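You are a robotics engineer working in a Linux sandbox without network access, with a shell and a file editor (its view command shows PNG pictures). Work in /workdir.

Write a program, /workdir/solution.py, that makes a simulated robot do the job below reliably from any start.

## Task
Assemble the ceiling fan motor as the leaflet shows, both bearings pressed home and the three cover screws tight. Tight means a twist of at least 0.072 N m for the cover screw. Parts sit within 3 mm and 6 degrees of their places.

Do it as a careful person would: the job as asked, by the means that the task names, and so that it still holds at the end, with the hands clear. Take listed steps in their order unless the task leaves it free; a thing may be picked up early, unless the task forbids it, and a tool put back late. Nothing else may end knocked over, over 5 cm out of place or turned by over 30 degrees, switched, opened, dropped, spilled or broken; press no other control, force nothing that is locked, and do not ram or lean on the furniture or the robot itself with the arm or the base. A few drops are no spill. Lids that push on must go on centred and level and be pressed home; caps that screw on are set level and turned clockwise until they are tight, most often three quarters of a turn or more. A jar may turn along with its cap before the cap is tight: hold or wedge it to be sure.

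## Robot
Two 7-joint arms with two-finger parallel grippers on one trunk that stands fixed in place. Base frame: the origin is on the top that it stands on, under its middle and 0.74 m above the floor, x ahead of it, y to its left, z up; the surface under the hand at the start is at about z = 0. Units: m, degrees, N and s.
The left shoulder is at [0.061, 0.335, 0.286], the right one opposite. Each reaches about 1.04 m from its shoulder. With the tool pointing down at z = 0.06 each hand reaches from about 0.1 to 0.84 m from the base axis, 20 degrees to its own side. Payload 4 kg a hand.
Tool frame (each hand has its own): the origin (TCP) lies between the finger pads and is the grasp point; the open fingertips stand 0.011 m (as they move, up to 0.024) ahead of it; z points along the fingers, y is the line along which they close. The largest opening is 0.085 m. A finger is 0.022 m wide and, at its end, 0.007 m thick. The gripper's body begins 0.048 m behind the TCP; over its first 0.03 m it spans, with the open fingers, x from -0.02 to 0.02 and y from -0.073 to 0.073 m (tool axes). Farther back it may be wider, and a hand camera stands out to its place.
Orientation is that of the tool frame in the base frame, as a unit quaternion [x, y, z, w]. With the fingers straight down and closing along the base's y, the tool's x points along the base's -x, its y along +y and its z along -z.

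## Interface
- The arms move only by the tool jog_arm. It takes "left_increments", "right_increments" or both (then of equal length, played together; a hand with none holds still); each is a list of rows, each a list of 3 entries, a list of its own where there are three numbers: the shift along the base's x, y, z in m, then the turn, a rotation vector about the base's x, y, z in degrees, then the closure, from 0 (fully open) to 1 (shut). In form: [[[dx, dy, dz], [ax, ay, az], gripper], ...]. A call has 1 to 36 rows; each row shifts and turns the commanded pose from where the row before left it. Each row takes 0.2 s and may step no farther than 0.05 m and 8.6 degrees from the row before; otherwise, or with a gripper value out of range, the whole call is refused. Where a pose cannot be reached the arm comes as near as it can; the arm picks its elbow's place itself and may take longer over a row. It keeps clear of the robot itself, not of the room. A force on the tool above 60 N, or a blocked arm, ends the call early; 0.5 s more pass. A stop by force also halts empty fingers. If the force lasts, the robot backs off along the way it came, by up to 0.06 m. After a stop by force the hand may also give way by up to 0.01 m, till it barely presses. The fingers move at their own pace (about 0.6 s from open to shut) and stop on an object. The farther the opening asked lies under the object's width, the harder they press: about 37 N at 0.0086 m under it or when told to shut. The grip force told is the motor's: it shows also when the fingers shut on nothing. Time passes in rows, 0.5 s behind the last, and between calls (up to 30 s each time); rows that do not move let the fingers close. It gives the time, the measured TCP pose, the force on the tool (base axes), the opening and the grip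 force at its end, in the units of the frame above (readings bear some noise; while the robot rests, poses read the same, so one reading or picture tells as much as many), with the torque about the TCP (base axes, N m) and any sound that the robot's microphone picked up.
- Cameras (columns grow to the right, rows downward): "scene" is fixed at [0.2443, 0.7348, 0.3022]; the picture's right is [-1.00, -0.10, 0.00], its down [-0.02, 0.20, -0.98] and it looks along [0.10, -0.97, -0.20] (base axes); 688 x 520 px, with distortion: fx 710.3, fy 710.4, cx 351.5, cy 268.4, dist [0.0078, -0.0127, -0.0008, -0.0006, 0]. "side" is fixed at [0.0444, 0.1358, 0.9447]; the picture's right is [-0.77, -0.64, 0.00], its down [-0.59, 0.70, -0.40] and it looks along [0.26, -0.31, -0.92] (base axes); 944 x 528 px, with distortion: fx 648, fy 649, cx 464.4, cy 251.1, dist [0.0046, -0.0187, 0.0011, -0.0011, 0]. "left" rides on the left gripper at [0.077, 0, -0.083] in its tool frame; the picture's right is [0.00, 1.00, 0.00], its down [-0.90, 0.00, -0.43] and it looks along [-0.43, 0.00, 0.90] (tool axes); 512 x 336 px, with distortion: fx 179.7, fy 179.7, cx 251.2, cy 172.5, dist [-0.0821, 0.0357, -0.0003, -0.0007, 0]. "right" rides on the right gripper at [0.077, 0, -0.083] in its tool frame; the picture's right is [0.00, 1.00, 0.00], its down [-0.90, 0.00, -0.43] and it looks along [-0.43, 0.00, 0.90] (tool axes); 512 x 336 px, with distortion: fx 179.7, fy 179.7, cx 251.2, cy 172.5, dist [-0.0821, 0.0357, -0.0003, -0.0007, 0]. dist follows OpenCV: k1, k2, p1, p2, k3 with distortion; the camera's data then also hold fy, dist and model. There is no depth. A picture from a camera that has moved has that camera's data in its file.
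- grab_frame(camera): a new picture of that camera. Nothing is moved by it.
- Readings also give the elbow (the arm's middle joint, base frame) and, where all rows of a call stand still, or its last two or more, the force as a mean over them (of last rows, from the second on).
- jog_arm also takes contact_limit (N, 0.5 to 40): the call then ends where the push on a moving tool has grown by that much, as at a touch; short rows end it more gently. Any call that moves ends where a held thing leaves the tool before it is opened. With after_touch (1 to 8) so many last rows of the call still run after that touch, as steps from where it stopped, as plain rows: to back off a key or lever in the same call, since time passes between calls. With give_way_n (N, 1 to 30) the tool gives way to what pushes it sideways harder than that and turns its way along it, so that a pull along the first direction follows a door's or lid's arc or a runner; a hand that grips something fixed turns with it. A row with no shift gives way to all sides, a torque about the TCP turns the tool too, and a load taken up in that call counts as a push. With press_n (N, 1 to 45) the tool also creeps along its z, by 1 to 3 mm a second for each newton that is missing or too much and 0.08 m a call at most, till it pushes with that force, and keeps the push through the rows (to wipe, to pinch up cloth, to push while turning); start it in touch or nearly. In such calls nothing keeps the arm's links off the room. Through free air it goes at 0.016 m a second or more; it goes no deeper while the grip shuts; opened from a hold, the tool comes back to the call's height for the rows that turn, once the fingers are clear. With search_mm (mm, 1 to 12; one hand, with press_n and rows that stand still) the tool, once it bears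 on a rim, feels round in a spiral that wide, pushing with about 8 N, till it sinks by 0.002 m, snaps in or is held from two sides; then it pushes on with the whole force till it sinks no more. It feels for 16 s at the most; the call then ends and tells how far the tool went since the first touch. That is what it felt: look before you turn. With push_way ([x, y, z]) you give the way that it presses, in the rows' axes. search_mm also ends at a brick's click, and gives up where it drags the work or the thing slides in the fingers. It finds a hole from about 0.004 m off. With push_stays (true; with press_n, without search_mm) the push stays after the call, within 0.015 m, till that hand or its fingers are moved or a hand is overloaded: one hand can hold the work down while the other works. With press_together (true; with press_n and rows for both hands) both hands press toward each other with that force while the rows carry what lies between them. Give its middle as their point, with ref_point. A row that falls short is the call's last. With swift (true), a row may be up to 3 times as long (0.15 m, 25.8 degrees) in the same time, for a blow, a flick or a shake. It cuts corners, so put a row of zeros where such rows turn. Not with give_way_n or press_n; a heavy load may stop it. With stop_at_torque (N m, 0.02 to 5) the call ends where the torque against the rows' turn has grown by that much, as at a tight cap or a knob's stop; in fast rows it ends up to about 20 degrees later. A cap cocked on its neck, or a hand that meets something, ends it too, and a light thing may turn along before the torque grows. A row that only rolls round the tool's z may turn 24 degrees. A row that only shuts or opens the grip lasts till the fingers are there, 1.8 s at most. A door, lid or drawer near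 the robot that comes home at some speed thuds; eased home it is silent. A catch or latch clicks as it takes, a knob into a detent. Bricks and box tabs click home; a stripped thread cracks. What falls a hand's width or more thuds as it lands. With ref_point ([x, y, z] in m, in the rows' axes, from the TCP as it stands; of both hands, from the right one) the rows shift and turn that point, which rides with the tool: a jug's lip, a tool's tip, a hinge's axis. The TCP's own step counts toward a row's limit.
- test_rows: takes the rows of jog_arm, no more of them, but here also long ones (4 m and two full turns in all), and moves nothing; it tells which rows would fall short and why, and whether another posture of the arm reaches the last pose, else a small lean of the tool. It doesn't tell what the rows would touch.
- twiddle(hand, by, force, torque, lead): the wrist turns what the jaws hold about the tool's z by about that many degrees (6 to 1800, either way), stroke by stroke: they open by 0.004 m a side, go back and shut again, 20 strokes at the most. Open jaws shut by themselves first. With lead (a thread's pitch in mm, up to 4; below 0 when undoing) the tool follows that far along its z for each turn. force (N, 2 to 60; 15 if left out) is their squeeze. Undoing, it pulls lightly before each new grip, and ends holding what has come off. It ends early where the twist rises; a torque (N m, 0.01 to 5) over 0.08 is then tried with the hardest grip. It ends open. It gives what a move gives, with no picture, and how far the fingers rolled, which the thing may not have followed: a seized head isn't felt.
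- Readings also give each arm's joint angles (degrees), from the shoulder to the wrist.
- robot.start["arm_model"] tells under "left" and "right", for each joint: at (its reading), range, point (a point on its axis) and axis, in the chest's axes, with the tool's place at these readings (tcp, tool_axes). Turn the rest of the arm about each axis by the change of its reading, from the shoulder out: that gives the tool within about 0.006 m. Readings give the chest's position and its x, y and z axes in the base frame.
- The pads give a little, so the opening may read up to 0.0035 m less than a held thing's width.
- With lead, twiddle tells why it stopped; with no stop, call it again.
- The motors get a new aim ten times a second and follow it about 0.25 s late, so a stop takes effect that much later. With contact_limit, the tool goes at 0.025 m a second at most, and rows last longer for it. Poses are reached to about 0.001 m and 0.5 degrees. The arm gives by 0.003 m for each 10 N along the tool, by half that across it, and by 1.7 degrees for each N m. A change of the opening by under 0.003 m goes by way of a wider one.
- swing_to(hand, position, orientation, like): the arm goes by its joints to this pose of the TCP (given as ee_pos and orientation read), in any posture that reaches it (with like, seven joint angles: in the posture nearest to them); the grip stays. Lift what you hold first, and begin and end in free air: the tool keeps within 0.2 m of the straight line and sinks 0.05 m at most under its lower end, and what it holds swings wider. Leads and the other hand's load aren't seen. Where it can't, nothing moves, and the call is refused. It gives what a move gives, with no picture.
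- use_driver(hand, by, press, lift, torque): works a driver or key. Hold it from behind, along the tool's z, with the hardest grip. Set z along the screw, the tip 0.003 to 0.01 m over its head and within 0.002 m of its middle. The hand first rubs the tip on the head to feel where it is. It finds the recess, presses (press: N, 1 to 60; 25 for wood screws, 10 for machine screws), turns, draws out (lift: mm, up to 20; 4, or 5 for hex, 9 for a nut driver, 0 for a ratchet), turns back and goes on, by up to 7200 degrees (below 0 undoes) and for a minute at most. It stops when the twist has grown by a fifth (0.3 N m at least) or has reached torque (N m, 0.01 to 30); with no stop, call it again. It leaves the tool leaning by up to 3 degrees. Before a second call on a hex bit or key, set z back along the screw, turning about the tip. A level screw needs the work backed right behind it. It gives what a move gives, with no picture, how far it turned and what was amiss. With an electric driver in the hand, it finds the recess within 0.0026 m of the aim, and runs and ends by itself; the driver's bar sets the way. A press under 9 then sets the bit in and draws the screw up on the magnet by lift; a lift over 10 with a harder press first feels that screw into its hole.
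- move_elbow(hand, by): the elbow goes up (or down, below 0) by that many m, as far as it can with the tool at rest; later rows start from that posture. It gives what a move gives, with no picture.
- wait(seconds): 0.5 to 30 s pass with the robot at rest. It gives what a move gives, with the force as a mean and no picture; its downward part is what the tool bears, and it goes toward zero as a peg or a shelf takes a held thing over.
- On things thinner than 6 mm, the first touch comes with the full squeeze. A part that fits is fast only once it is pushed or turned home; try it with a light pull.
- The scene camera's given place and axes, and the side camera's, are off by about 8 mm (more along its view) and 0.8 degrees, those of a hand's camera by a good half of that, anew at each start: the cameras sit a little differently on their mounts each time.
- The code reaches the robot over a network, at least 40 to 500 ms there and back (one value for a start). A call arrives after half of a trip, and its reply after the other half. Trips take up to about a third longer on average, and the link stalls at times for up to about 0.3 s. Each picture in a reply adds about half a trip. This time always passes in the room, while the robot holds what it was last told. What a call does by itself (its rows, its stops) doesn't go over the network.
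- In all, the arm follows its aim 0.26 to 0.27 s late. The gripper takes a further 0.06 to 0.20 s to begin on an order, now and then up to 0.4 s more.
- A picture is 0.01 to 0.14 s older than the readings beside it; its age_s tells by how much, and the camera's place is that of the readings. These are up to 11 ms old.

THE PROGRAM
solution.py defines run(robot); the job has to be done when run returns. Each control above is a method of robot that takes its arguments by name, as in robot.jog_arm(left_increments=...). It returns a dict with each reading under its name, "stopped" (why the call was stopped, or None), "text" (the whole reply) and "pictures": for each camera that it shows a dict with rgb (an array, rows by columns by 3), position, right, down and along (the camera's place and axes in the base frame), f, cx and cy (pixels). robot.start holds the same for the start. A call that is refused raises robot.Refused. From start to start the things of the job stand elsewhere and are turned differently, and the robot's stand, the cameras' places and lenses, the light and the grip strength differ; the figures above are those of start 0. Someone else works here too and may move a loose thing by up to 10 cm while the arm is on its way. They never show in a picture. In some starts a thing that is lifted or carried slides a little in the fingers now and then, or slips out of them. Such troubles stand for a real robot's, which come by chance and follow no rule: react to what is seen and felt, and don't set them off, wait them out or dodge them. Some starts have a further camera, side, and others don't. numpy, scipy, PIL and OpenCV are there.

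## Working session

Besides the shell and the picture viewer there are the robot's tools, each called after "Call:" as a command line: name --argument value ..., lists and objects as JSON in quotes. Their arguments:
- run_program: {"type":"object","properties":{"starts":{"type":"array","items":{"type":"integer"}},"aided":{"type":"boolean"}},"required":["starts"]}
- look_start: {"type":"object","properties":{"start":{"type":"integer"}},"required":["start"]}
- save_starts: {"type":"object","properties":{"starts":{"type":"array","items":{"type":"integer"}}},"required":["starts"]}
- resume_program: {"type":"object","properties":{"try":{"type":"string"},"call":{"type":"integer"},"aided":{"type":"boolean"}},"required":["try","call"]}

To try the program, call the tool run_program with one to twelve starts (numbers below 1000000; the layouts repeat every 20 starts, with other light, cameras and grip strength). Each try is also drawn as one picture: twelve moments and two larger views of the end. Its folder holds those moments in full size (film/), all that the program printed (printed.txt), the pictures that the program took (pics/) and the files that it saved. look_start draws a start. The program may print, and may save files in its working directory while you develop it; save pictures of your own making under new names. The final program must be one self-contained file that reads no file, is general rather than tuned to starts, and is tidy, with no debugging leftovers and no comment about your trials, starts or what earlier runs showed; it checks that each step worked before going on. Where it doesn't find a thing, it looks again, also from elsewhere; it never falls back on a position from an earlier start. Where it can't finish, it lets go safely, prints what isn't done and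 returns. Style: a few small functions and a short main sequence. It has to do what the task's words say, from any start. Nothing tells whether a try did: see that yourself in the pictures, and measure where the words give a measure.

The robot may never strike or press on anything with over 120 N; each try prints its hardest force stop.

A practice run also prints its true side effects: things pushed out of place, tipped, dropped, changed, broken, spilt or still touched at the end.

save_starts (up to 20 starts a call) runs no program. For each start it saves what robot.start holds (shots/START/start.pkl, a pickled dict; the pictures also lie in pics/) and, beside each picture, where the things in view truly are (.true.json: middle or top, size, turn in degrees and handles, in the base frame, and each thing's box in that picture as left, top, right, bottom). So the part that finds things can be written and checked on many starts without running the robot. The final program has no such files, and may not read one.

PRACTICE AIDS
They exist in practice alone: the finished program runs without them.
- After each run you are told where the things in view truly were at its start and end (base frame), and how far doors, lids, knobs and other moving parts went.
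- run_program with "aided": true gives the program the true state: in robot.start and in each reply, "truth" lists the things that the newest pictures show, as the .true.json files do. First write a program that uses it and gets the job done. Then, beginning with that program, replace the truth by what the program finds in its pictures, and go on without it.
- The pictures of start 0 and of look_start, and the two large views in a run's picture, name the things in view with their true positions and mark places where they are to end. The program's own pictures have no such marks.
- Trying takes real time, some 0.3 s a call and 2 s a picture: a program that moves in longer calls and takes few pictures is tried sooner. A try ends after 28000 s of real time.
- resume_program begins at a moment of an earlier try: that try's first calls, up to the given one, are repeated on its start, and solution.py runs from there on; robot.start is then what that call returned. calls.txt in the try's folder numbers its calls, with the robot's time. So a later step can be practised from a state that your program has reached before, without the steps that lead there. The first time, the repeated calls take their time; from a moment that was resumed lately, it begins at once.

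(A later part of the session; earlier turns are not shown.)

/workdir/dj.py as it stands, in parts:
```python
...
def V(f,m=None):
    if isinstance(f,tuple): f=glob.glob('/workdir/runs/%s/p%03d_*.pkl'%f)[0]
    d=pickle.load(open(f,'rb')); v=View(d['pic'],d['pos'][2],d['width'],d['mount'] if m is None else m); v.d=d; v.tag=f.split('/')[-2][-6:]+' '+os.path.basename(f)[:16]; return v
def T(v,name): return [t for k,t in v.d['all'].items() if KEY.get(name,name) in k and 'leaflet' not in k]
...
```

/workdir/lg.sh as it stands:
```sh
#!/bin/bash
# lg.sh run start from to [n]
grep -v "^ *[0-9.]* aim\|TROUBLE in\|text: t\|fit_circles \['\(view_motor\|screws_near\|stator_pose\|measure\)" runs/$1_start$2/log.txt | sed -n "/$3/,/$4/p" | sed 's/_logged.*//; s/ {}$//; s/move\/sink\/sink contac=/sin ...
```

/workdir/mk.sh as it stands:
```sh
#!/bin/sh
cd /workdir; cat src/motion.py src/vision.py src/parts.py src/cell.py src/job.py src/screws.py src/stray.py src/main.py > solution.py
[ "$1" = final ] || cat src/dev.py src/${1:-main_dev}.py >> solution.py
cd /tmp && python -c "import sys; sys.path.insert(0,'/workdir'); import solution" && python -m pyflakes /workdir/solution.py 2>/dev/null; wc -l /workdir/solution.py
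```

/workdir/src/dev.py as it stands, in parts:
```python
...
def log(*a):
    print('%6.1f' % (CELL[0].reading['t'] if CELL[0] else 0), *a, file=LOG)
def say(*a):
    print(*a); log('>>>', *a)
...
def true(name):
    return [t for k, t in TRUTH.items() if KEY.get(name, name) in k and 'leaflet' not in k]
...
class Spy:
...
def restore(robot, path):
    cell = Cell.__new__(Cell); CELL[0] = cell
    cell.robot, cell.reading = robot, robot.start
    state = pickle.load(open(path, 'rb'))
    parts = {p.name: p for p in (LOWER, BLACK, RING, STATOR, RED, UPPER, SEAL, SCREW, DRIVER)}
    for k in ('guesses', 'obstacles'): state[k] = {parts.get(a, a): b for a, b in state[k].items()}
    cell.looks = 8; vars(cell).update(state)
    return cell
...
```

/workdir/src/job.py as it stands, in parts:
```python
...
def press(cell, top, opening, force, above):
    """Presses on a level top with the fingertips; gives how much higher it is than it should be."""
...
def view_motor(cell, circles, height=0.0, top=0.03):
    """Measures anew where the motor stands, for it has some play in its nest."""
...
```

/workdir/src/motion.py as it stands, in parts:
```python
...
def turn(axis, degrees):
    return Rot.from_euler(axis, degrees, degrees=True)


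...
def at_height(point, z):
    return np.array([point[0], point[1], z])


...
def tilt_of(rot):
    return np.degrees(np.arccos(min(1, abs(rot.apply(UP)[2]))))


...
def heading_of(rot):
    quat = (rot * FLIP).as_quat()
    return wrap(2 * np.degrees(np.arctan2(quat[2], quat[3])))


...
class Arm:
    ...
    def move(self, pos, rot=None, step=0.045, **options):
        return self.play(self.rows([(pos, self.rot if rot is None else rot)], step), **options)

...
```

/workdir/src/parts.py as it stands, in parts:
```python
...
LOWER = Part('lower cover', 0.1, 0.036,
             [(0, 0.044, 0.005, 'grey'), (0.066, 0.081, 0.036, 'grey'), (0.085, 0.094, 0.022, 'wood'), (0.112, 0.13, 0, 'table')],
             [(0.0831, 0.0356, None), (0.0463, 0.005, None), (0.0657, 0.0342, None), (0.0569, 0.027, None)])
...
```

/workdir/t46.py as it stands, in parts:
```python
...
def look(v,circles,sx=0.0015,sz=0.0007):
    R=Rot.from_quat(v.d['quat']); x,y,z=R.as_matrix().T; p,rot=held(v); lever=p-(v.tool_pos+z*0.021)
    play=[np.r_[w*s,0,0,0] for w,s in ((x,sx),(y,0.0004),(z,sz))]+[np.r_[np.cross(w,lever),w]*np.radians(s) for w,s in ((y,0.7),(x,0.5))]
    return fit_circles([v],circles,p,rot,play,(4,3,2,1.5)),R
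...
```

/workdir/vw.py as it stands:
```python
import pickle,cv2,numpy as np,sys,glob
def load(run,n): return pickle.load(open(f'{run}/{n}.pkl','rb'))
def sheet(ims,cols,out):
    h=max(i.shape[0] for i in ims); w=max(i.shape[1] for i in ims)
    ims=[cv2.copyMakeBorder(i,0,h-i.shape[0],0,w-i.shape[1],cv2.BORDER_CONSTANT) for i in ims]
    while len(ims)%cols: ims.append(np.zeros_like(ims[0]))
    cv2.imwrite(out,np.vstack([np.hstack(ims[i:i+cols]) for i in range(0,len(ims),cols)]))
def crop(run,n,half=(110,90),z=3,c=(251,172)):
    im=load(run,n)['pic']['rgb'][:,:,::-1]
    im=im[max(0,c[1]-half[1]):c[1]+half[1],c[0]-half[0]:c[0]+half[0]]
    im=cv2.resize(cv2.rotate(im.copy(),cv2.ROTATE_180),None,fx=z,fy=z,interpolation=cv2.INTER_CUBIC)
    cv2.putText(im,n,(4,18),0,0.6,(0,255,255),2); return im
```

```bash
cd /workdir && cat src/main_x.py src/main_dev.py src/main_drop.py; ./lg.sh 022 23 "===== find" "===== press the black" 24 170;  ./lg.sh 023 1 "===== press the black" "===== fit the rotor" 50 170 | grep -v "p0[0-9][0-9]_"
```

```text
def run(robot):
    robot = Spy(robot)
    cell = Cell(robot)
    survey(cell)
    cell.holes = cell.kit + 180
    outline_kit(cell, 0)
    J = lambda tag: print(tag, np.round(cell.pos, 2), round(heading_of(cell.rot)), round(tilt_of(cell.rot)), np.round(cell.reading['right_joint angles']).astype(int), cell.width)
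    foot = find_screw(cell, kit_views(cell)[-1], SLOTS[0])
    hand = facing(cell.kit + 90, -4)
    cell.move(foot - hand.apply([0, 0, 0.165]), hand)
    pinch_screw(cell, foot, hand, 0.001)
    upper = cell.obstacles.pop(UPPER)
    for p in (BLACK, RED): cell.obstacles.pop(p, None)
    spots = [cell.in_kit(along, across) for along in (0.03, 0.1, 0.17) for across in (0.2, 0.25, 0.3)]
    pos, low = cell.choose([(100 * abs(distance(s, cell.shoulder) - 0.58), *low_grasp(s, cell.azimuth(s))[1:]) for s in spots], WIDE_OPENING, 0.03)
    spot = at_height(pos + low.apply(LOW_PINCH), 0); print(kit_xy(cell, spot), distance(spot, cell.shoulder))
    az = cell.azimuth(spot)
    for sw in (0, 15, -15):
        try:
            cell.travel(spot + UP * 0.12, facing(az)); J('above')
            cell.travel(spot + UP * 0.09, facing(az + sw, 60)); J('low %d' % sw)
            _, p, r = upright_poses((LOW_PINCH + [0.014, 0, 0], facing(0, 60).inv() * LYING), foot, [cell.kit + 90])[0]
            print('direct', cell.can_follow(cell.route(p + UP * 0.045, r) + [(p, r)]))
            cell.travel(spot + UP * 0.12, facing(az)); J('back')
            print('via', cell.can_follow(cell.route(p + UP * 0.045, r) + [(p, r)]))
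        except Trouble as e: J(str(e))


_run = run
def run(robot):
    try: _run(Spy(robot))
    except Exception: say(traceback.format_exc()[-600:])
    say('t', CELL[0].reading['t'], 'real', round(time.time() - T0))


def quick_motor(cell):
    survey(cell)
    views = view_motor(cell, LOWER.circles)
    cell.holes = hole_angle(views, cell.centre, LEVEL, LOWER.height, LIGHTER)
    def cover(cell):
        place(cell, UPPER, cell.centre, cell.holes + np.array([0, 120, 240]))
    STEPS.append(('cover', cover, UPPER))
    work(cell, cover, UPPER)
    cell.motor_is((LOWER.radius, 0.045), (0.067, 0.058), (0.022, 0.078), (0.01, SHAFT_TOP))
    view_motor(cell, UPPER.circles, UPPER.seat, 0.075)
    cell.holes = cell.kit + 180 + wrap(cell.holes - cell.kit - 180, 120)
    cell.variation = 0


def drop_one(cell, number, rng):
    lean, along, swivel = (-15, 0.001, 0) if number else (-4, 0.006, 180)
    cell.before = kit_views(cell)
    foot, hand = find_screw(cell, cell.before[-1], SLOTS[number]), facing(cell.kit + 90, lean)
    cell.move(foot - hand.apply([along, 0, 0.165]), hand)
    goal, back = foot + UP * 0.014 - hand.apply([along, 0, 0.0216]), -hand.apply(UP)
    cell.opening = SCREW.opening
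    cell.move(goal + 0.025 * back, hand)
    close_on(cell, SCREW, goal, hand, back)
    cell.hold(SCREW, foot, LEVEL)
    cell.rise(0.014)
    far = rng.random() < 0.5
    cell.move(cell.pos + (0.1 if far else rng.uniform(0.0, 0.08)) * back, step=0.02)
    if far:
        goal, hand = cell.choose(upright_poses(cell.held, hole_at(cell, number, SCREW.seat), [cell.holes + 120 * number + swivel - cell.kit - 90]), None, 0.045, 'motor')
        poses = cell.route(goal + UP * 0.045, hand)
        cell.play(cell.rows(poses[:int(len(poses) * rng.uniform(0.3, 1))], 0.021))
    where = cell.foot
    cell.release(0.014); cell.rest(8); cell.rise(0.05)
    return where


def run(robot):
    cell = Cell(Spy(robot))
    rng = np.random.default_rng(SEED + int(1e4 * abs(robot.start['right_ee_pos'][0] + robot.start['right_contact_force'][0] + robot.start['left_contact_force'][1])))
    try:
        quick_motor(cell)
        for number in range(3):
            try:
                where = drop_one(cell, number, rng)
            except Trouble as e:
                say('trouble', e); cell.release(0.022); cell.rise(0.1); where = cell.foot
            log('DROP', kit_xy(cell, where))
            for cell.variation in (0, 30, -30):
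                try:
                    set_screw(cell, number); say(number, 'ok', cell.reading['t']); break
                except (Trouble, cell.robot.Refused) as e:
                    say(number, 'Trouble', e); free_hand(cell, SCREW)
            else: break
            cell.variation = 0
    except Exception: say(traceback.format_exc()[-600:])
SEED = 3
  88.7 ===== find the parts True call 54 real 152
  91.0 #58 p015_inspect_find_place
  91.0 find small black bearing [ 0.3447 -0.4298  0.    ] err [-0.3  0.2  0. ] tilt 0.0/0
  94.3 #62 p016_pick_place_fit_black_bearing
  94.3 fit_circles ['pick'] shift [-0.1 -0.1  0. ] tilt 0.0 q 0.54
 107.2 close_on small black bearing miss [0.5 1.  0.1] w 0.0316 grip 28.9
 110.5 #78 p017_look_in_hand_pick_place_fit_black_bearin
 110.5 fit_circles ['look_in_hand'] shift [0.4 0.7 0.4] tilt 0.0 q 0.65
 110.5 look_in_hand small black bearing held [ 0.   0.5 27.9] [-0.002 -0.006 -1.   ] w 0.0316 err [-0.3 -0.5  0.1] tilt 0.0/1
 110.5 pick small black bearing hand roll 3 tilt 0
 115.8 #82 p018_look_in_hand_place_fit_black_bearing_log
 115.8 fit_circles ['look_in_hand'] shift [-0.1 -0.   0. ] tilt 0.2 q 0.22
 115.8 look_in_hand TROUBLE the small black bearing has slid in the fingers
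 123.6 #89 p019_inspect_find_place
 128.3 #93 p020_places_to_try_find_place
 133.6 #97 p021_inspect_find_place
 138.1 #101 p022_inspect_find_place
 142.8 #105 p023_inspect_find_place
 146.4 #109 p024_places_to_try_find_place
 151.3 #113 p025_inspect_find_place
 154.9 #117 p026_inspect_find_place
 161.1 #121 p027_inspect_find_place
 165.5 #125 p028_places_to_try_find_place
 169.3 #129 p029_inspect_find_place
 175.7 ===== press the black bearing home True snap call 106 real 241
 187.9 view_motor [ 0.3594 -0.0801  0.    ] err [-0.6 -0.1  0. ] tilt 0.0/0 yaws [-90.0, -74.0]
 193.9 find rotor ring [ 0.2044 -0.2806  0.    ] err [ 0.4 -0.6  0. ] tilt 0.0/0
 197.9 fit_circles ['pick'] shift [ 0.2 -0.3  0. ] tilt 0.0 q 0.85
 214.4 close_on rotor ring miss [ 0.6 -0.5 -0.1] w 0.0145 grip 25.0
 218.3 fit_circles ['look_in_hand'] shift [ 3.3  1.  -3.1] tilt 1.9 q 0.56
 218.3 look_in_hand rotor ring held [ 4.8 56.9 30.2] [-0.257  0.029 -0.966] w 0.0145 err [ 0.6 -0.6  0.2] tilt 1.9/2
 218.3 pick rotor ring hand roll -23 tilt 14
 224.2 fit_circles ['look_in_hand'] shift [ 1.1 -0.   1.2] tilt 3.5 q 0.19
 224.2 look_in_hand TROUBLE the rotor ring has slid in the fingers
 226.3 #145 travel/carry/set_down  [0.2385, -0.1701, 0.113] F [-0.1, 0.3, -0.7] T [-0.01, -0.02, 0.03] w 0.0 row 10: the held thing left the tool
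 229.3 set_down rotor ring
 244.7 view_motor [ 0.3594 -0.0802  0.    ] err [-0.6 -0.2  0. ] tilt 0.0/0 yaws [-90.0, -74.0]
 250.3 find rotor ring [ 0.2449 -0.1966  0.    ] err [-0.1  0.4  0. ] tilt 0.0/0
 254.3 fit_circles ['pick'] shift [0.3 0.2 0. ] tilt 0.0 q 0.64
 271.3 close_on rotor ring miss [-0.5  0.   1.1] w 0.0140 grip 24.9
 275.0 fit_circles ['look_in_hand'] shift [ 0.2  0.1 -1.3] tilt 0.6 q 0.73
 275.0 look_in_hand rotor ring held [  0.2 -56.9  28.1] [ 0.001 -0.008 -1.   ] w 0.0140 err [ 0.4 -0.6  0.5] tilt 0.6/1
 275.0 pick rotor ring hand roll 35 tilt 0
 280.2 fit_circles ['look_in_hand'] shift [ 0.2  0.  -0.3] tilt 0.6 q 0.60
 280.2 look_in_hand rotor ring held [  0.4 -56.8  28.4] [ 0.008 -0.008 -1.   ] w 0.0140 err [ 0.3 -0.5  0. ] tilt 0.6/1
 287.0 #189 sink 3.5 [0.399, -0.1206, 0.0606] F [0.0, -0.4, -4.7] T [-0.21, -0.2, 0.0] w 0.014 row 8: touch
 289.4    sunk: foot [ 0.3596 -0.08    0.0324] F [0.0, -0.4, -4.7] T [-0.21, -0.2, 0.0]
 292.4 insert rotor ring
 302.9 #201 sink 3 [0.3014, -0.0802, 0.0689] F [0.0, 0.6, -0.4] T [-0.01, 0.01, -0.03] w 0.0 row 9: touch
 305.5 #202 rest/press/press_home press_=10 [0.3013, -0.0801, 0.0688] F [-1.7, -1.0, 11.2] T [0.02, 0.03, -0.03] w 0.0 
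 308.7 press excess -0.0001
 317.4 #212 sink 3 [0.3894, -0.1295, 0.0691] F [-0.2, 0.2, -0.4] T [-0.04, 0.03, 0.01] w 0.0 row 9: touch
 319.9 #213 rest/press/press_home press_=10 [0.3895, -0.1294, 0.069] F [-2.0, -1.9, 10.1] T [0.01, 0.01, 0.02] w 0.0 
 323.1 press excess 0.0001
 331.8 #223 sink 3 [0.388, -0.0295, 0.0687] F [-0.4, -0.3, 1.7] T [0.01, 0.04, -0.01] w 0.0 row 8: touch
 334.2 #224 rest/press/press_home press_=10 [0.388, -0.0294, 0.0686] F [-2.3, -3.1, 10.2] T [-0.05, 0.06, -0.02] w 0.0 
 337.5 press excess -0.0003
 337.5 ===== fit the rotor ring True None call 225 real 441
```

```bash
cd /workdir && cat > src/main_x.py <<'E'


def run(robot):
    cell = restore(Spy(robot), '/workdir/runs/033_start72/state01.pk')
    def tell(tag):
        cell.look(); say(tag, cell.sound, [(t['centre'], t['tilt'], t['foot_top_z']) for t in true('small black bearing')])
    cell.move(at_height(cell.pos, 0.12)); tell('before')
    view_motor(cell, LOWER.circles)
    for force in (10, 25, 40, 40):
        say(force, press(cell, at_height(cell.centre, 0.018), 0.016, force, 0.03)); cell.move(at_height(cell.pos, 0.1)); tell('after')
E
./mk.sh main_x
```

```text
1544 /workdir/solution.py
```

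Call:
resume_program --try "033_start72" --call 101 --aided true

```text
start 72: the program ran to its end; ended at 238 s after 67 calls; force stops 0; side effects: none; picture: runs/034_start72/film.png
truly, at the start (base frame, m): rotor ring middle [0.236, -0.296, 0.009], turned -176.0 degrees; wound stator middle [0.412, -0.309, 0.056], turned 176.0 degrees; upper motor cover middle [0.367, 0.162, 0.021], turned -178.0 degrees; grey dust seal middle [0.139, -0.133, 0.005], turned 1.0 degrees; small black bearing middle [0.187, 0.049, 0.005], turned 10.0 degrees; large red bearing middle [0.121, 0.116, 0.006], turned 130.0 degrees; cover screw middle [0.505, -0.035, 0.041], turned -90.0 degrees; cover screw middle [0.505, -0.065, 0.041], turned -90.0 degrees; cover screw middle [0.505, -0.095, 0.041], turned -90.0 degrees; yellow screwdriver middle [0.505, -0.128, 0.083], turned -90.0 degrees; stator block middle [0.47, -0.272, 0.008], turned -116.0 degrees; ceiling fan motor leaflet middle [0.637, -0.08, 0.133], turned -90.0 degrees; lower motor cover middle [0.36, -0.08, 0.018], turned -90.0 degrees; yellow sleeve middle [0.32, 0.31, 0.03], turned -90.0 degrees; black sleeve middle [0.32, 0.35, 0.03], turned -90.0 degrees; red sleeve middle [0.32, 0.39, 0.03], turned -90.0 degrees
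truly, at the end (base frame, m): rotor ring middle [0.236, -0.296, 0.009], turned -176.0 degrees; wound stator middle [0.412, -0.309, 0.056], turned 176.0 degrees; upper motor cover middle [0.367, 0.162, 0.021], turned -178.0 degrees; grey dust seal middle [0.139, -0.133, 0.005], turned 1.0 degrees; small black bearing middle [0.36, -0.08, 0.013], turned -29.0 degrees; large red bearing middle [0.121, 0.116, 0.006], turned 130.0 degrees; cover screw middle [0.505, -0.035, 0.041], turned -90.0 degrees; cover screw middle [0.505, -0.065, 0.041], turned -90.0 degrees; cover screw middle [0.505, -0.095, 0.041], turned -90.0 degrees; lower motor cover middle [0.36, -0.08, 0.018], turned -90.0 degrees; yellow screwdriver middle [0.505, -0.128, 0.083], turned -90.0 degrees; stator block middle [0.47, -0.272, 0.008], turned -116.0 degrees; ceiling fan motor leaflet middle [0.637, -0.08, 0.133], turned -90.0 degrees; yellow sleeve middle [0.32, 0.31, 0.03], turned -90.0 degrees; large stator middle [0.36, 0.57, 0.061], turned -90.0 degrees; black sleeve middle [0.32, 0.35, 0.03], turned -90.0 degrees
before None [([0.36, -0.08, 0.013], 0, [0.008, 0.018])]
10 0.00019473684210526837
after None [([0.36, -0.08, 0.013], 0, [0.008, 0.018])]
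25 -5.263157894730419e-06
after None [([0.36, -0.08, 0.013], 0, [0.008, 0.018])]
40 -5.263157894730419e-06
after None [([0.36, -0.08, 0.013], 0, [0.008, 0.018])]
40 -0.00010526315789473328
after None [([0.36, -0.08, 0.013], 0, [0.008, 0.018])]
```

```bash
cd /workdir && cat > t48.py <<'E'
from dj import *
import re
for d in sorted(glob.glob('runs/03[23]_*')):
    L=[l for l in open(d+'/log.txt') if ' aim ' not in l]
    i=[k for k,l in enumerate(L) if re.search(r'\d insert dust seal',l)][0]
    j=max(k for k in range(i) if 'look_in_hand dust seal held' in L[k])
    n=int(re.search(r' p(\d\d\d)_',L[j-2])[1]); v=V((d[5:],n)); H=turn('z',-heading_of(Rot.from_quat(v.d['quat'])))
    c=v.d['centre']; S=[np.array(re.search(r'foot \[(.*?)\]',l)[1].split(),float) for l in L[j:i] if 'sunk' in l]
    st=T(v,'stator')[0]; up=T(v,'upper cover')[0]
    err=np.array(re.search(r'err \[(.*?)\]',L[j])[1].split(),float)
    print(d[5:],len(S),'first',np.round(1000*H.apply(S[0]-c)[:2],1),'end',np.round(1000*H.apply(S[-1]-c)[:2],1),'z0 %.1f'%(1000*S[0][2]),'in-hand err',np.round(H.apply(err),1),'centre err',np.round(1000*H.apply(c-st['centre'])[:2],1),'tilt',st['tilt'],'lean %d'%tilt_of(Rot.from_quat(v.d['quat'])))
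E
python t48.py
```

```text
032_start2 1 first [-0.3 -0.7] end [-0.3 -0.7] z0 78.0 in-hand err [-0.8 -0.3  0.1] centre err [-0.8  0.5] tilt 0 lean 29
032_start26 10 first [0.1 0.5] end [-0.6  0.8] z0 121.2 in-hand err [-1.5 -0.1 -1.1] centre err [-0.3  0.3] tilt 0 lean 0
032_start3 1 first [-0.5  0.1] end [-0.5  0.1] z0 77.1 in-hand err [-1.8 -0.  -1.5] centre err [-0.8 -0.8] tilt 0 lean 0
032_start31 6 first [0.2 0.5] end [-0.7  1.7] z0 122.3 in-hand err [-2.8 -0.  -0.5] centre err [-1.  -0.5] tilt 0 lean 15
032_start44 1 first [0.2 0.1] end [0.2 0.1] z0 77.7 in-hand err [-0.1  0.4 -0.2] centre err [-0.4  0.3] tilt 0 lean 30
032_start45 1 first [ 0.3 -0.4] end [ 0.3 -0.4] z0 78.4 in-hand err [-0.2 -0.4  0.5] centre err [-0.5  0.9] tilt 0 lean 0
032_start47 5 first [0.7 0.5] end [-1.4  0.2] z0 123.0 in-hand err [-1.8  0.1 -0.5] centre err [-0.6 -0.6] tilt 0 lean 30
032_start50 1 first [-0.1 -0.8] end [-0.1 -0.8] z0 78.1 in-hand err [ 0.4 -0.6  0.1] centre err [ 0.8 -0.4] tilt 0 lean 7
032_start53 1 first [0.7 0.5] end [0.7 0.5] z0 78.4 in-hand err [ 0.5 -1.2  0.2] centre err [-0.2 -1.3] tilt 0 lean 0
032_start54 5 first [-0.5 -0.6] end [-0.4  0.6] z0 120.7 in-hand err [-2.3 -0.3 -0.9] centre err [-0.8  0.4] tilt 0 lean 0
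032_start57 16 first [0.  0.4] end [-2.  -1.2] z0 121.5 in-hand err [-1.7  0.2 -0.8] centre err [0.7 0.4] tilt 0 lean 0
032_start59 7 first [1.8 0.3] end [-0.4 -0.2] z0 123.0 in-hand err [ 0.7  0.1 -0.6] centre err [0.7 0.4] tilt 0 lean 0
033_start60 2 first [ 0.3 -0.6] end [-0.1 -0.3] z0 121.7 in-hand err [0.8 0.6 0.4] centre err [-0.3  0.6] tilt 0 lean 0
033_start61 7 first [0.3 0. ] end [-0.9 -1. ] z0 121.8 in-hand err [-0.6 -0.2 -0.9] centre err [-0.5  1.1] tilt 0 lean 0
033_start62 1 first [-0.4  0.1] end [-0.4  0.1] z0 77.5 in-hand err [ 0.5 -0.1 -0.3] centre err [ 1.2 -0.6] tilt 0 lean 29
033_start63 5 first [0.4 0.1] end [-1.5  1.2] z0 121.5 in-hand err [-2.1 -0.7 -1.3] centre err [-1.   0.1] tilt 0 lean 0
033_start64 3 first [ 0.4 -0.5] end [ 0.8 -0.5] z0 122.2 in-hand err [ 0.3 -1.6 -0.3] centre err [0.  0.4] tilt 0 lean 30
033_start65 2 first [-0.3  0.1] end [-0.1  0.1] z0 121.4 in-hand err [-0.8 -0.4 -0.7] centre err [ 0.1 -0.6] tilt 0 lean 0
033_start66 5 first [0.4 0. ] end [-1.3  0.9] z0 120.5 in-hand err [-0.2  0.5 -1.9] centre err [ 0.2 -0.2] tilt 0 lean 0
033_start68 6 first [-0.2  0.9] end [-0.8  1.2] z0 121.9 in-hand err [-1.1 -0.3 -0.2] centre err [-0.3  0.4] tilt 0 lean 29
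033_start69 6 first [-0.2 -0.4] end [-1.5 -0.1] z0 122.1 in-hand err [-2.5 -0.  -1. ] centre err [-0.3  0.1] tilt 0 lean 0
033_start70 1 first [ 0.3 -0.8] end [ 0.3 -0.8] z0 77.9 in-hand err [-0.1 -0.9  0.2] centre err [-0.2 -0.4] tilt 0 lean 7
033_start71 6 first [-0.1 -0.2] end [-0.9  0.7] z0 121.6 in-hand err [-2.6 -0.8 -0.9] centre err [-0.7 -0.2] tilt 0 lean 15
033_start72 2 first [ 0.8 -0.2] end [ 0.6 -0.2] z0 121.3 in-hand err [ 0.6 -0.6  0.3] centre err [-1. -0.] tilt 0 lean 7
```

```bash
cd /workdir && ls && cat mk.sh && wc -l src/*.py
```

```text
M.pkl
a1.py
a2.py
a3.py
a4.py
ba0.py
c1.py
d1.py
dj.py
drops.py
dv.py
dvs.py
ed.py
h1.py
h2.py
lg.sh
lib0.py
lint.py
m0.pkl
mk.sh
mv.py
old
pics
rs.sh
runs
rv.py
s1.py
s2.py
s3.py
s4.py
sh.py
shots
solution.py
src
st.sh
start0
t1.py
t10.py
t11.py
t12.py
t13.py
t14.py
t15.py
t16.py
t17.py
t18.py
t19.py
t2.py
t20.py
t21.py
t22.py
t23.py
t24.py
t25.py
t26.py
t27.py
t28.py
t29.py
t3.py
t30.py
t31.py
t32.py
t33.py
t34.py
t35.py
t36.py
t37.py
t38.py
t39.py
t4.py
t40.py
t41.py
t42.py
t43.py
t44.py
t45.py
t46.py
t47.py
t48.py
t5.py
t6.py
t7.py
t8.py
t9.py
tab.py
v
vw.py
zm.py
#!/bin/sh
cd /workdir; cat src/motion.py src/vision.py src/parts.py src/cell.py src/job.py src/screws.py src/stray.py src/main.py > solution.py
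[ "$1" = final ] || cat src/dev.py src/${1:-main_dev}.py >> solution.py
cd /tmp && python -c "import sys; sys.path.insert(0,'/workdir'); import solution" && python -m pyflakes /workdir/solution.py 2>/dev/null; wc -l /workdir/solution.py
  195 src/cell.py
   74 src/collect.py
  141 src/dev.py
  219 src/job.py
   49 src/main.py
    7 src/main_dev.py
   58 src/main_drop.py
   12 src/main_reach.py
   10 src/main_x.py
  236 src/motion.py
  158 src/parts.py
  208 src/screws.py
  127 src/stray.py
  201 src/vision.py
   52 src/vision0.py
 1747 total
```

```bash
cd /workdir && cat src/motion.py src/vision.py
```

```text
from contextlib import suppress
from dataclasses import dataclass
from functools import partial

import cv2
import numpy as np
from scipy.ndimage import gaussian_filter, gaussian_filter1d, grey_dilation, grey_erosion
from scipy.optimize import least_squares
from scipy.spatial.transform import Rotation as Rot

UP = np.array([0.0, 0.0, 1.0])
FLIP = Rot.from_euler('x', 180, degrees=True)
FULL_OPENING = 0.085
UPPER_ARM, FOREARM, WRIST_BEHIND_TCP = 0.415, 0.314, 0.31
WRIST_REACH = (0.252, 0.715)


class Trouble(Exception):
    """A step did not work."""


def turn(axis, degrees):
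    return Rot.from_euler(axis, degrees, degrees=True)


def wrap(angle, period=360):
    return (angle + period / 2) % period - period / 2


def bearing_of(vector):
    return np.degrees(np.arctan2(vector[1], vector[0]))


def toward(degrees):
    return np.array([np.cos(np.radians(degrees)), np.sin(np.radians(degrees)), 0.0])


def at_height(point, z):
    return np.array([point[0], point[1], z])


def facing(heading, lean=0.0):
    """Fingers down, the camera on the side of heading, the fingertips leaning to that side."""
    return turn('z', heading) * turn('y', -lean) * FLIP


def tipped_to(axis):
    """The shortest turn that takes the vertical to axis."""
    axis = axis / np.linalg.norm(axis)
    return Rot.from_quat([*np.cross(UP, axis), 1 + axis[2]])


def tilt_of(rot):
    return np.degrees(np.arccos(min(1, abs(rot.apply(UP)[2]))))


def distance(a, b):
    return np.hypot(a[0] - b[0], a[1] - b[1])


def heading_of(rot):
    quat = (rot * FLIP).as_quat()
    return wrap(2 * np.degrees(np.arctan2(quat[2], quat[3])))


def straight(start, end, rot):
    return [(pos, rot) for pos in np.linspace(start, end, int(np.linalg.norm(end - start) / 0.045) + 2)[1:]]


def fingertip(opening):
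    """How far the fingertips stand ahead of the TCP."""
    return np.interp(opening, [0, 0.013, 0.032, 0.043, 0.06, 0.085], [0.0239, 0.0243, 0.0237, 0.0223, 0.0189, 0.011])


def hand_balls(opening):
    """The hand as balls (x, y, z, radius) in the tool frame."""
    balls = [(0, 0, -0.068, 0.021), (0, 0, -0.11, 0.04), (0.08, 0, -0.09, 0.022), (-0.045, 0, -0.115, 0.028)]
    balls += [(0, 0, z, 0.047) for z in (-0.16, -0.22, -0.29)]
    for side in (-1, 1):
        finger = side * (opening / 2 + 0.004)
        balls += [(x, finger, fingertip(opening) - 0.006, 0.006) for x in (-0.005, 0.005)]
        balls += [(0, finger + side * 0.004, -0.005, 0.012), (0, side * (0.03 + opening / 4), -0.035, 0.017),
                  (0, side * 0.03, -0.068, 0.021), (0, side * 0.052, -0.065, 0.021), (0.06, side * 0.025, -0.16, 0.03)]
    return np.array(balls)


def clearance(pos, rot, balls, posts):
    """The least gap between balls that ride on the tool and upright posts (x, y, radius, top)."""
    middles = pos + rot.apply(balls[:, :3])
    beside = np.linalg.norm(middles[:, None, :2] - posts[:, :2], axis=2) - posts[:, 2]
    above = middles[:, None, 2] - posts[:, 3]
    return (np.hypot(np.maximum(beside, 0), np.maximum(above, 0)) - balls[:, 3:]).min()


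class Arm:
    def __init__(self, robot, side):
        self.robot, self.side, self.reading = robot, side, robot.start
        model = robot.start['arm_model'][side]
        self.shoulder = np.add(model['point'][1], robot.start['chest position'])
        self.roll_sign = -np.sign(np.dot(model['axis'][6], model['tool_axes'][2]))
        self.opening = FULL_OPENING
        self.obstacles = {'trunk': [[0, 0, 0.075, 0.12], [0, 0.02, 0.04, 0.5]]}
        self.load = np.zeros((0, 4))
        self.variation, self.sound = 0, None

    @property
    def pos(self):
        return np.array(self.reading[self.side + '_ee_pos'])

    @property
    def rot(self):
        return Rot.from_quat(self.reading[self.side + '_orientation'])

    @property
    def width(self):
        return self.reading[self.side + '_grip_width']

    def posts(self, without=None):
        return np.vstack([posts for thing, posts in self.obstacles.items() if thing != without])

    def azimuth(self, point):
        return bearing_of(np.subtract(point[:2], self.shoulder[:2]))

    def balls(self, opening=None):
        return np.vstack([hand_balls(self.width if opening is None else opening), self.load])

    def rows(self, poses, step=0.045, swivel=8.0):
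        rows, pos, rot = [], self.pos, self.rot
        for next_pos, next_rot in poses:
            shift, spin = next_pos - pos, (next_rot * rot.inv()).as_rotvec(degrees=True)
            count = int(np.ceil(max(np.linalg.norm(shift) / step, np.linalg.norm(spin) / swivel, 1e-9)))
            rows += [[(shift / count).tolist(), (spin / count).tolist(), 1 - self.opening / FULL_OPENING]] * count
            pos, rot = next_pos, next_rot
        return rows

    def play(self, rows, **options):
        """Runs rows; gives the reason for an early stop, if any."""
        for first in range(0, len(rows), 36):
            self.reading = self.robot.jog_arm(**{self.side + '_increments': rows[first:first + 36]}, **options)
            self.sound = self.reading.get('heard') or self.sound
            if self.reading['stopped']:
                break
        return self.reading['stopped']

    def move(self, pos, rot=None, step=0.045, **options):
        return self.play(self.rows([(pos, self.rot if rot is None else rot)], step), **options)

    def rest(self, count=2, **options):
        return self.play(self.rows([(self.pos, self.rot)]) * count, **options)

    def fingers(self, opening):
        """Opens or shuts the fingers and waits till they stand."""
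        self.opening = opening
        self.rest(3)
        for _ in range(4):
            before = self.width
            self.rest(1)
            if abs(self.width - before) < 0.0002:
                break

    def within_reach(self, pos, rot, easy=False):
        """The nearest place at this height that the wrist reaches; with easy, without the upper arm leaning back."""
        wrist = pos - WRIST_BEHIND_TCP * rot.apply(UP) - self.shoulder
        near, far = np.sqrt(np.maximum(np.square(WRIST_REACH) - wrist[2] ** 2, 0))
        if easy:
            near = max(near, 0.07 + np.sqrt(max(FOREARM ** 2 - (wrist[2] - UPPER_ARM) ** 2, 0)))
        out = np.hypot(*wrist[:2])
        return pos + (np.clip(out, near, far) / out - 1) * at_height(wrist, 0)

    def arc(self, pos, rot, height):
        """Poses that lead up to height, round the shoulder, and down to the goal, the wrist roll within its range."""
        def polar(p, r, roll):
            heading, azimuth = heading_of(r), self.azimuth(p)
            tilt = (turn('z', -heading) * r * FLIP).as_rotvec(degrees=True)
            return np.r_[distance(p, self.shoulder), azimuth, p[2], roll + wrap(heading - azimuth - roll), tilt]

        start = polar(self.pos, self.rot, self.roll_sign * self.reading[self.side + '_joint angles'][6])
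        goal = polar(pos, rot, 0)
        keys = [start, start.copy(), goal.copy(), goal]
        keys[1][2], keys[2][2] = max(height, start[2]), max(height, goal[2])
        poses = [(self.pos, self.rot)]
        for a, b in zip(keys, keys[1:]):
            d = b - a
            length = np.linalg.norm([d[0], np.radians(d[1]) * max(a[0], b[0]), d[2]])
            count = int(np.ceil(max(length / 0.04, np.linalg.norm([d[1] + d[3], *d[4:]]) / 7.5)))
            for q in np.linspace(a, b, count + 1)[1:]:
                r = turn('z', q[1] + q[3]) * Rot.from_rotvec(q[4:], degrees=True) * FLIP
                p = self.within_reach(at_height(self.shoulder, q[2]) + q[0] * toward(q[1]), r, easy=abs(d[1]) > 15)
                poses += straight(poses[-1][0], p, r)
        return poses[1:] + straight(poses[-1][0], pos, rot)

    def route(self, pos, rot):
        """The lowest arc that passes over what stands on the table."""
        balls, posts = self.balls(), self.posts()
        wanted = np.clip(min(clearance(self.pos, self.rot, balls, posts), clearance(pos, rot, balls, posts)) - 0.002, 0.012, 0.023)
        for height in np.arange(0.09, 0.36, 0.03):
            poses = self.arc(pos, rot, height)
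            if all(clearance(p, r, balls, posts) >= wanted for p, r in poses if min(distance(p, self.pos), distance(p, pos)) > 0.005):
                break
        return poses

    def can_follow(self, poses):
        rows = self.rows(poses[::-1][::len(poses) // 30 + 1][::-1], step=1, swivel=90)
        return 'every row is in reach' in self.robot.test_rows(**{self.side + '_increments': rows})['text']

    def travel(self, pos, rot):
        pos = self.within_reach(pos, rot)
        for _ in range(2):
            stopped = self.play(self.rows(self.route(pos, rot), 0.021 if len(self.load) else 0.045))
            if stopped:
                raise Trouble(stopped)
            if np.linalg.norm(self.pos - pos) < 0.012 and (self.rot * rot.inv()).magnitude() < 0.05:
                return
            self.raise_elbow()
        raise Trouble('the arm falls short')

    def raise_elbow(self):
        try:
            self.reading = self.robot.move_elbow(hand=self.side, by=0.2)
        except self.robot.Refused:
            pass

    def choose(self, options, opening=None, rise=0.0, without=None):
        """The best of the options (cost, pos, rot) that can be reached from rise above, with room for the hand."""
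        balls, posts, ranked = self.balls(opening), self.posts(without), []
        for cost, pos, rot in options:
            if np.linalg.norm(self.within_reach(pos, rot) - pos) < 1e-4:
                gap = min(clearance(pos + UP * z, rot, balls, posts) for z in {0, rise / 2, rise})
                roll = wrap(heading_of(rot) - self.azimuth(pos))
                cost += abs(roll - self.variation) / 30 + max(0, abs(roll) - 120) / 2
                cost += 150 * distance(self.within_reach(pos, rot, easy=True), pos)
                ranked.append((cost + 1500 * max(0, 0.012 - gap) + 100 * max(0, 0.04 - gap), pos, rot))
        for _, pos, rot in sorted(ranked, key=lambda option: option[0])[:40]:
            if self.can_follow(self.route(self.within_reach(pos + UP * rise, rot), rot) + [(pos, rot)]):
                return pos, rot
        raise Trouble('no pose of the hand reaches it')


CAMERA_IN_TOOL = np.array([0.077, 0.0, -0.083])
UNDER_CAMERA = CAMERA_IN_TOOL[:2]
CAMERA_AXES = turn('y', -25.5) * turn('z', 90)
LEVEL = Rot.identity()
LIGHTER, REDDER = np.array([1.0, 0, 0]), np.array([0, 1.0, -0.4])


def ramp(value, low, high):
    return np.clip((value - low) / (high - low), 0, 1)


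def colour_classes(image):
    """For each kind of surface, how much each pixel looks like it."""
    red, green, blue = np.moveaxis(cv2.GaussianBlur(image, (0, 0), 0.6), -1, 0)
    greenness = (green - np.maximum(red, blue)) / (green + 10)
    warmth, hue = (red - blue) / (red + 10), (green - blue) / np.maximum(red - blue, 1)
    table = ramp(greenness, 0.015, 0.07)
    ruddy = ramp(-greenness, 0.12, 0.28) * ramp(-hue, -0.5, -0.42)
    grey = (1 - table) * ramp(greenness, -0.26, -0.16)
    return dict(table=table, thing=1 - table, grey=grey, coloured=1 - grey, ruddy=ruddy, other=1 - ruddy,
                greenness=greenness, warmth=warmth, light=np.log(image.mean(-1) + 5), wood=ramp(warmth, 0.25, 0.4) * ramp(hue, 0.42, 0.5),
                yellow=ramp(warmth, 0.62, 0.74) * ramp(hue, 0.48, 0.56))


class View:
    """A picture of the hand camera. mount is the camera's true place and turn relative to its given ones.

    The given place may lie a little ahead on the line of sight; the TCP's read height tells by how much.
    """

    def __init__(self, picture, height, opening, mount):
        self.image = picture['rgb'].astype(np.float32)
        self.classes = colour_classes(self.image)
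        self.tones = self.image @ np.float32([[0.33, 1.2, 0], [0.34, -1.2, 0.8], [0.33, 0, -0.8]])
        self.given_pos = np.array(picture['position'])
        self.given_rot = Rot.from_matrix(np.array([picture['right'], picture['down'], picture['along']]).T)
        self.tool_rot = self.given_rot * CAMERA_AXES.inv()
        behind, sight = self.given_pos - self.tool_rot.apply(CAMERA_IN_TOOL), self.given_rot.apply(UP)
        self.tool_pos = behind + sight * (height - behind[2]) / sight[2]
        self.focal = np.array([picture['f'], picture.get('fy', picture['f'])])
        self.middle = np.array([picture['cx'], picture['cy']])
        self.lens = picture.get('dist', np.zeros(5))
        self.opening, self.mount = opening, mount

    @property
    def eye(self):
        return self.given_pos + self.given_rot.apply(self.mount[:3])

    def project(self, points):
        local = (points - self.eye) @ (self.given_rot * Rot.from_rotvec(self.mount[3:])).as_matrix()
        depth = np.maximum(local[..., 2], 1e-3)
        x, y = local[..., 0] / depth, local[..., 1] / depth
        k1, k2, p1, p2 = self.lens[:4]
        r2 = x * x + y * y
        gain = 1 + r2 * (k1 + k2 * r2)
        return self.middle + self.focal * np.stack([x * gain + 2 * p1 * x * y + p2 * (r2 + 2 * x * x),
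                                                    y * gain + 2 * p2 * x * y + p1 * (r2 + 2 * y * y)], -1)

    def shows(self, points, margin=0.002):
        """Which points lie in the picture and not behind the fingers."""
        pixels = self.project(points)
        seen = np.all((pixels > 3) & (pixels < np.array(self.image.shape[1::-1]) - 4), -1)
        eye, local = ((p - self.tool_pos) @ self.tool_rot.as_matrix() for p in (self.eye, points))
        for face in (0.011, 0.0, -0.011):
            share = (eye[0] - face) / np.maximum(eye[0] - local[..., 0], 1e-6)
            side = abs(eye[1] + share * (local[..., 1] - eye[1])) - self.opening / 2
            back = fingertip(self.opening) + margin - eye[2] - share * (local[..., 2] - eye[2])
            finger = (back > 0) & (side > -margin) & (side < 0.009 + margin + 0.6 * back)
            seen &= ~((share < 1) & (finger | (back > 0.058)))
        return seen

    def passes(self, points, middle, radius):
        """Which points are seen past a ball."""
        sight = points - self.eye
        return np.linalg.norm(np.cross(middle - self.eye, sight), axis=-1) > radius * np.linalg.norm(sight, axis=-1)

    def sample(self, image, pixels):
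        pixels = np.clip(pixels, -1e3, 1e4).astype(np.float32)
        return cv2.remap(image, pixels[..., 0], pixels[..., 1], cv2.INTER_CUBIC, borderMode=cv2.BORDER_REPLICATE)


def grid(middle, half, step):
    """Level points round middle, rows along x and columns along y."""
    offsets = np.arange(-round(half / step), round(half / step) + 1) * step
    return middle + np.stack(np.meshgrid(offsets, offsets, [0.0], indexing='ij'), -1)[:, :, 0]


def band_scores(views, bands, points):
    """At each grid point, how well the rings (inner, outer, height, kind of surface) round it match the pictures."""
    step = points[1, 0, 0] - points[0, 0, 0]
    product = 1.0
    for inner, outer, height, kind in bands:
        radius = np.linalg.norm(grid(np.zeros(3), outer + step, step), axis=-1)
        kernel = np.float32(ramp(radius, inner - step / 2, inner + step / 2) * ramp(-radius, -outer - step / 2, -outer + step / 2))
        match = weight = 0.0
        for view in views:
            raised = points + UP * height
            seen = view.shows(raised, 0.004) * ramp((view.eye[2] - raised[..., 2]) / np.linalg.norm(raised - view.eye, axis=-1), 0.4, 0.8) ** 2
            match, weight = match + seen * view.sample(view.classes[kind], view.project(raised)), weight + seen
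        match, weight = (cv2.filter2D(np.float32(m), -1, kernel / kernel.sum(), borderType=cv2.BORDER_CONSTANT) for m in (match, weight))
        share = np.clip(match, 0, None) / np.maximum(weight, 0.25)
        product = product * (0.25 + 0.75 * share if kind == 'table' else share)
    return product


def peaks(scores, points, apart, count):
    """The best places as (score, point), none within apart of a better one."""
    scores, found = scores.copy(), []
    for _ in range(count):
        best = np.unravel_index(scores.argmax(), scores.shape)
        found.append((scores[best], points[best]))
        scores[np.linalg.norm(points - points[best], axis=-1) < apart] = -np.inf
    return found


def spot_near(view, kind, middle, size, within=0.011):
    """The depth and place of the deepest dip of about that size in a kind of colour, close to middle and on its level."""
    points = grid(middle, 0.02, 0.00025)
    image = view.sample(view.classes[kind], view.project(points))
    dips = gaussian_filter(image, size / 0.00011) - gaussian_filter(image, size / 0.00025)
    return peaks(dips * (np.linalg.norm(points - middle, axis=-1) < within), points, 0, 1)[0]


def changes(before, after, points):
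    """At each grid point, how much two views from one pose differ, beyond a slight shift and a change of shade."""
    old, new = (gaussian_filter(np.log(view.sample(view.image, view.project(points)).clip(0) + 20), (1, 1, 0)) for view in (before, after))
    new = new - gaussian_filter(new - old, (15, 15, 0))
    excess = np.maximum(new - grey_dilation(old, (3, 3, 1)), grey_erosion(old, (3, 3, 1)) - new).clip(0)
    return gaussian_filter(np.linalg.norm(excess, axis=-1), 2) * before.shows(points, 0.004) * after.shows(points, 0.004)


def circle_points(radius, height, count):
    angles = np.linspace(0, 2 * np.pi, count, endpoint=False)
    return np.stack([radius * np.cos(angles), radius * np.sin(angles), np.full(count, height)], -1)


def find_edges(view, pos, rot, circle, reach):
    """Follows a circle of a part; gives its points, the edges found near them, their normals and strengths.

    A circle is (radius, height, change), change being how the colour goes on crossing it outward, or None for any way.
    """
    radius, height, change = circle
    local = circle_points(radius, height, int(np.clip(radius * 2400, 32, 120)))
    world = pos + rot.apply(local)
    pixels = view.project(world)
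    along = np.roll(pixels, -1, 0) - np.roll(pixels, 1, 0)
    along /= np.linalg.norm(along, axis=1, keepdims=True) + 1e-9
    across = along[:, ::-1] * [-1, 1]
    offsets = np.arange(-reach - 0.5, reach + 0.51, 0.25)
    lines = pixels[:, None] + across[:, None] * offsets[:, None]
    profile = sum(view.sample(view.tones, lines + along[:, None] * shift) for shift in (-0.7, 0, 0.7)) / 3
    slope = profile[:, 4:] - profile[:, :-4]
    slope = np.linalg.norm(slope, axis=-1) if change is None else slope @ change
    best, each = slope.argmax(1), np.arange(len(slope))
    keep = (best > 0) & (best < slope.shape[1] - 1) & view.shows(world)
    best = np.clip(best, 1, slope.shape[1] - 2)
    before, peak, after = (slope[each, best + i] for i in (-1, 0, 1))
    where = offsets[best + 2] + 0.125 * (before - after) / np.minimum(before - 2 * peak + after, -1e-6)
    keep &= peak > 3
    return local[keep], (pixels + across * where[:, None])[keep], across[keep], ramp(peak[keep], 0, 16)


def fit_circles(views, circles, pos, rot, play, reaches=(3, 2, 1.5), mount_play=0.0):
    """Moves a part till its circles lie on edges in the views; gives its place, its turn and the share of points that fit.

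    play holds the expected error of the first guess along each free way, as rows of shift and turn.
    With mount_play the camera's mount is fitted too.
    """
    play, mount = np.atleast_2d(play), views[0].mount
    first_mount, values = mount.copy(), np.zeros(len(play) + (6 if mount_play else 0))

    def place(values):
        if mount_play:
            mount[:] = first_mount + values[-6:] * mount_play * np.repeat([1, 2], 3)
        change = values[:len(play)] @ play
        return pos + change[:3], Rot.from_rotvec(change[3:]) * rot

    def misses(values):
        p, r = place(values)
        return np.concatenate([np.sum((view.project(p + r.apply(local)) - edge) * normal, 1) for view, (local, edge, normal, _) in marks])

    for reach in reaches:
        marks = [(view, [np.concatenate(column) for column in zip(*(find_edges(view, *place(values), c, reach) for c in circles))])
                 for view in views]
        strength = np.concatenate([mark[3] for _, mark in marks])
        if len(strength) < 8:
            return pos, rot, 0.0
        scale = reach / 4
        values = least_squares(lambda v: np.r_[np.sqrt(strength) * np.arctan(misses(v) / scale) * scale / 0.5, v], values, max_nfev=12).x
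    p, r = place(values)
    possible = sum(view.shows(p + r.apply(circle_points(c[0], c[1], int(np.clip(c[0] * 2400, 32, 120))))).sum()
                   for view in views for c in circles)
    return p, r, np.sum(strength * (abs(misses(values)) < 0.6)) / max(possible, 1)


def slack(shift, rise=0.0, tilt=0.0):
    """Play of a part that stands on something: sideways, up and down, and in its tilt."""
    rows = np.diag([shift, shift, rise, np.radians(tilt), np.radians(tilt), 0])
    return rows[rows.any(1)]
```

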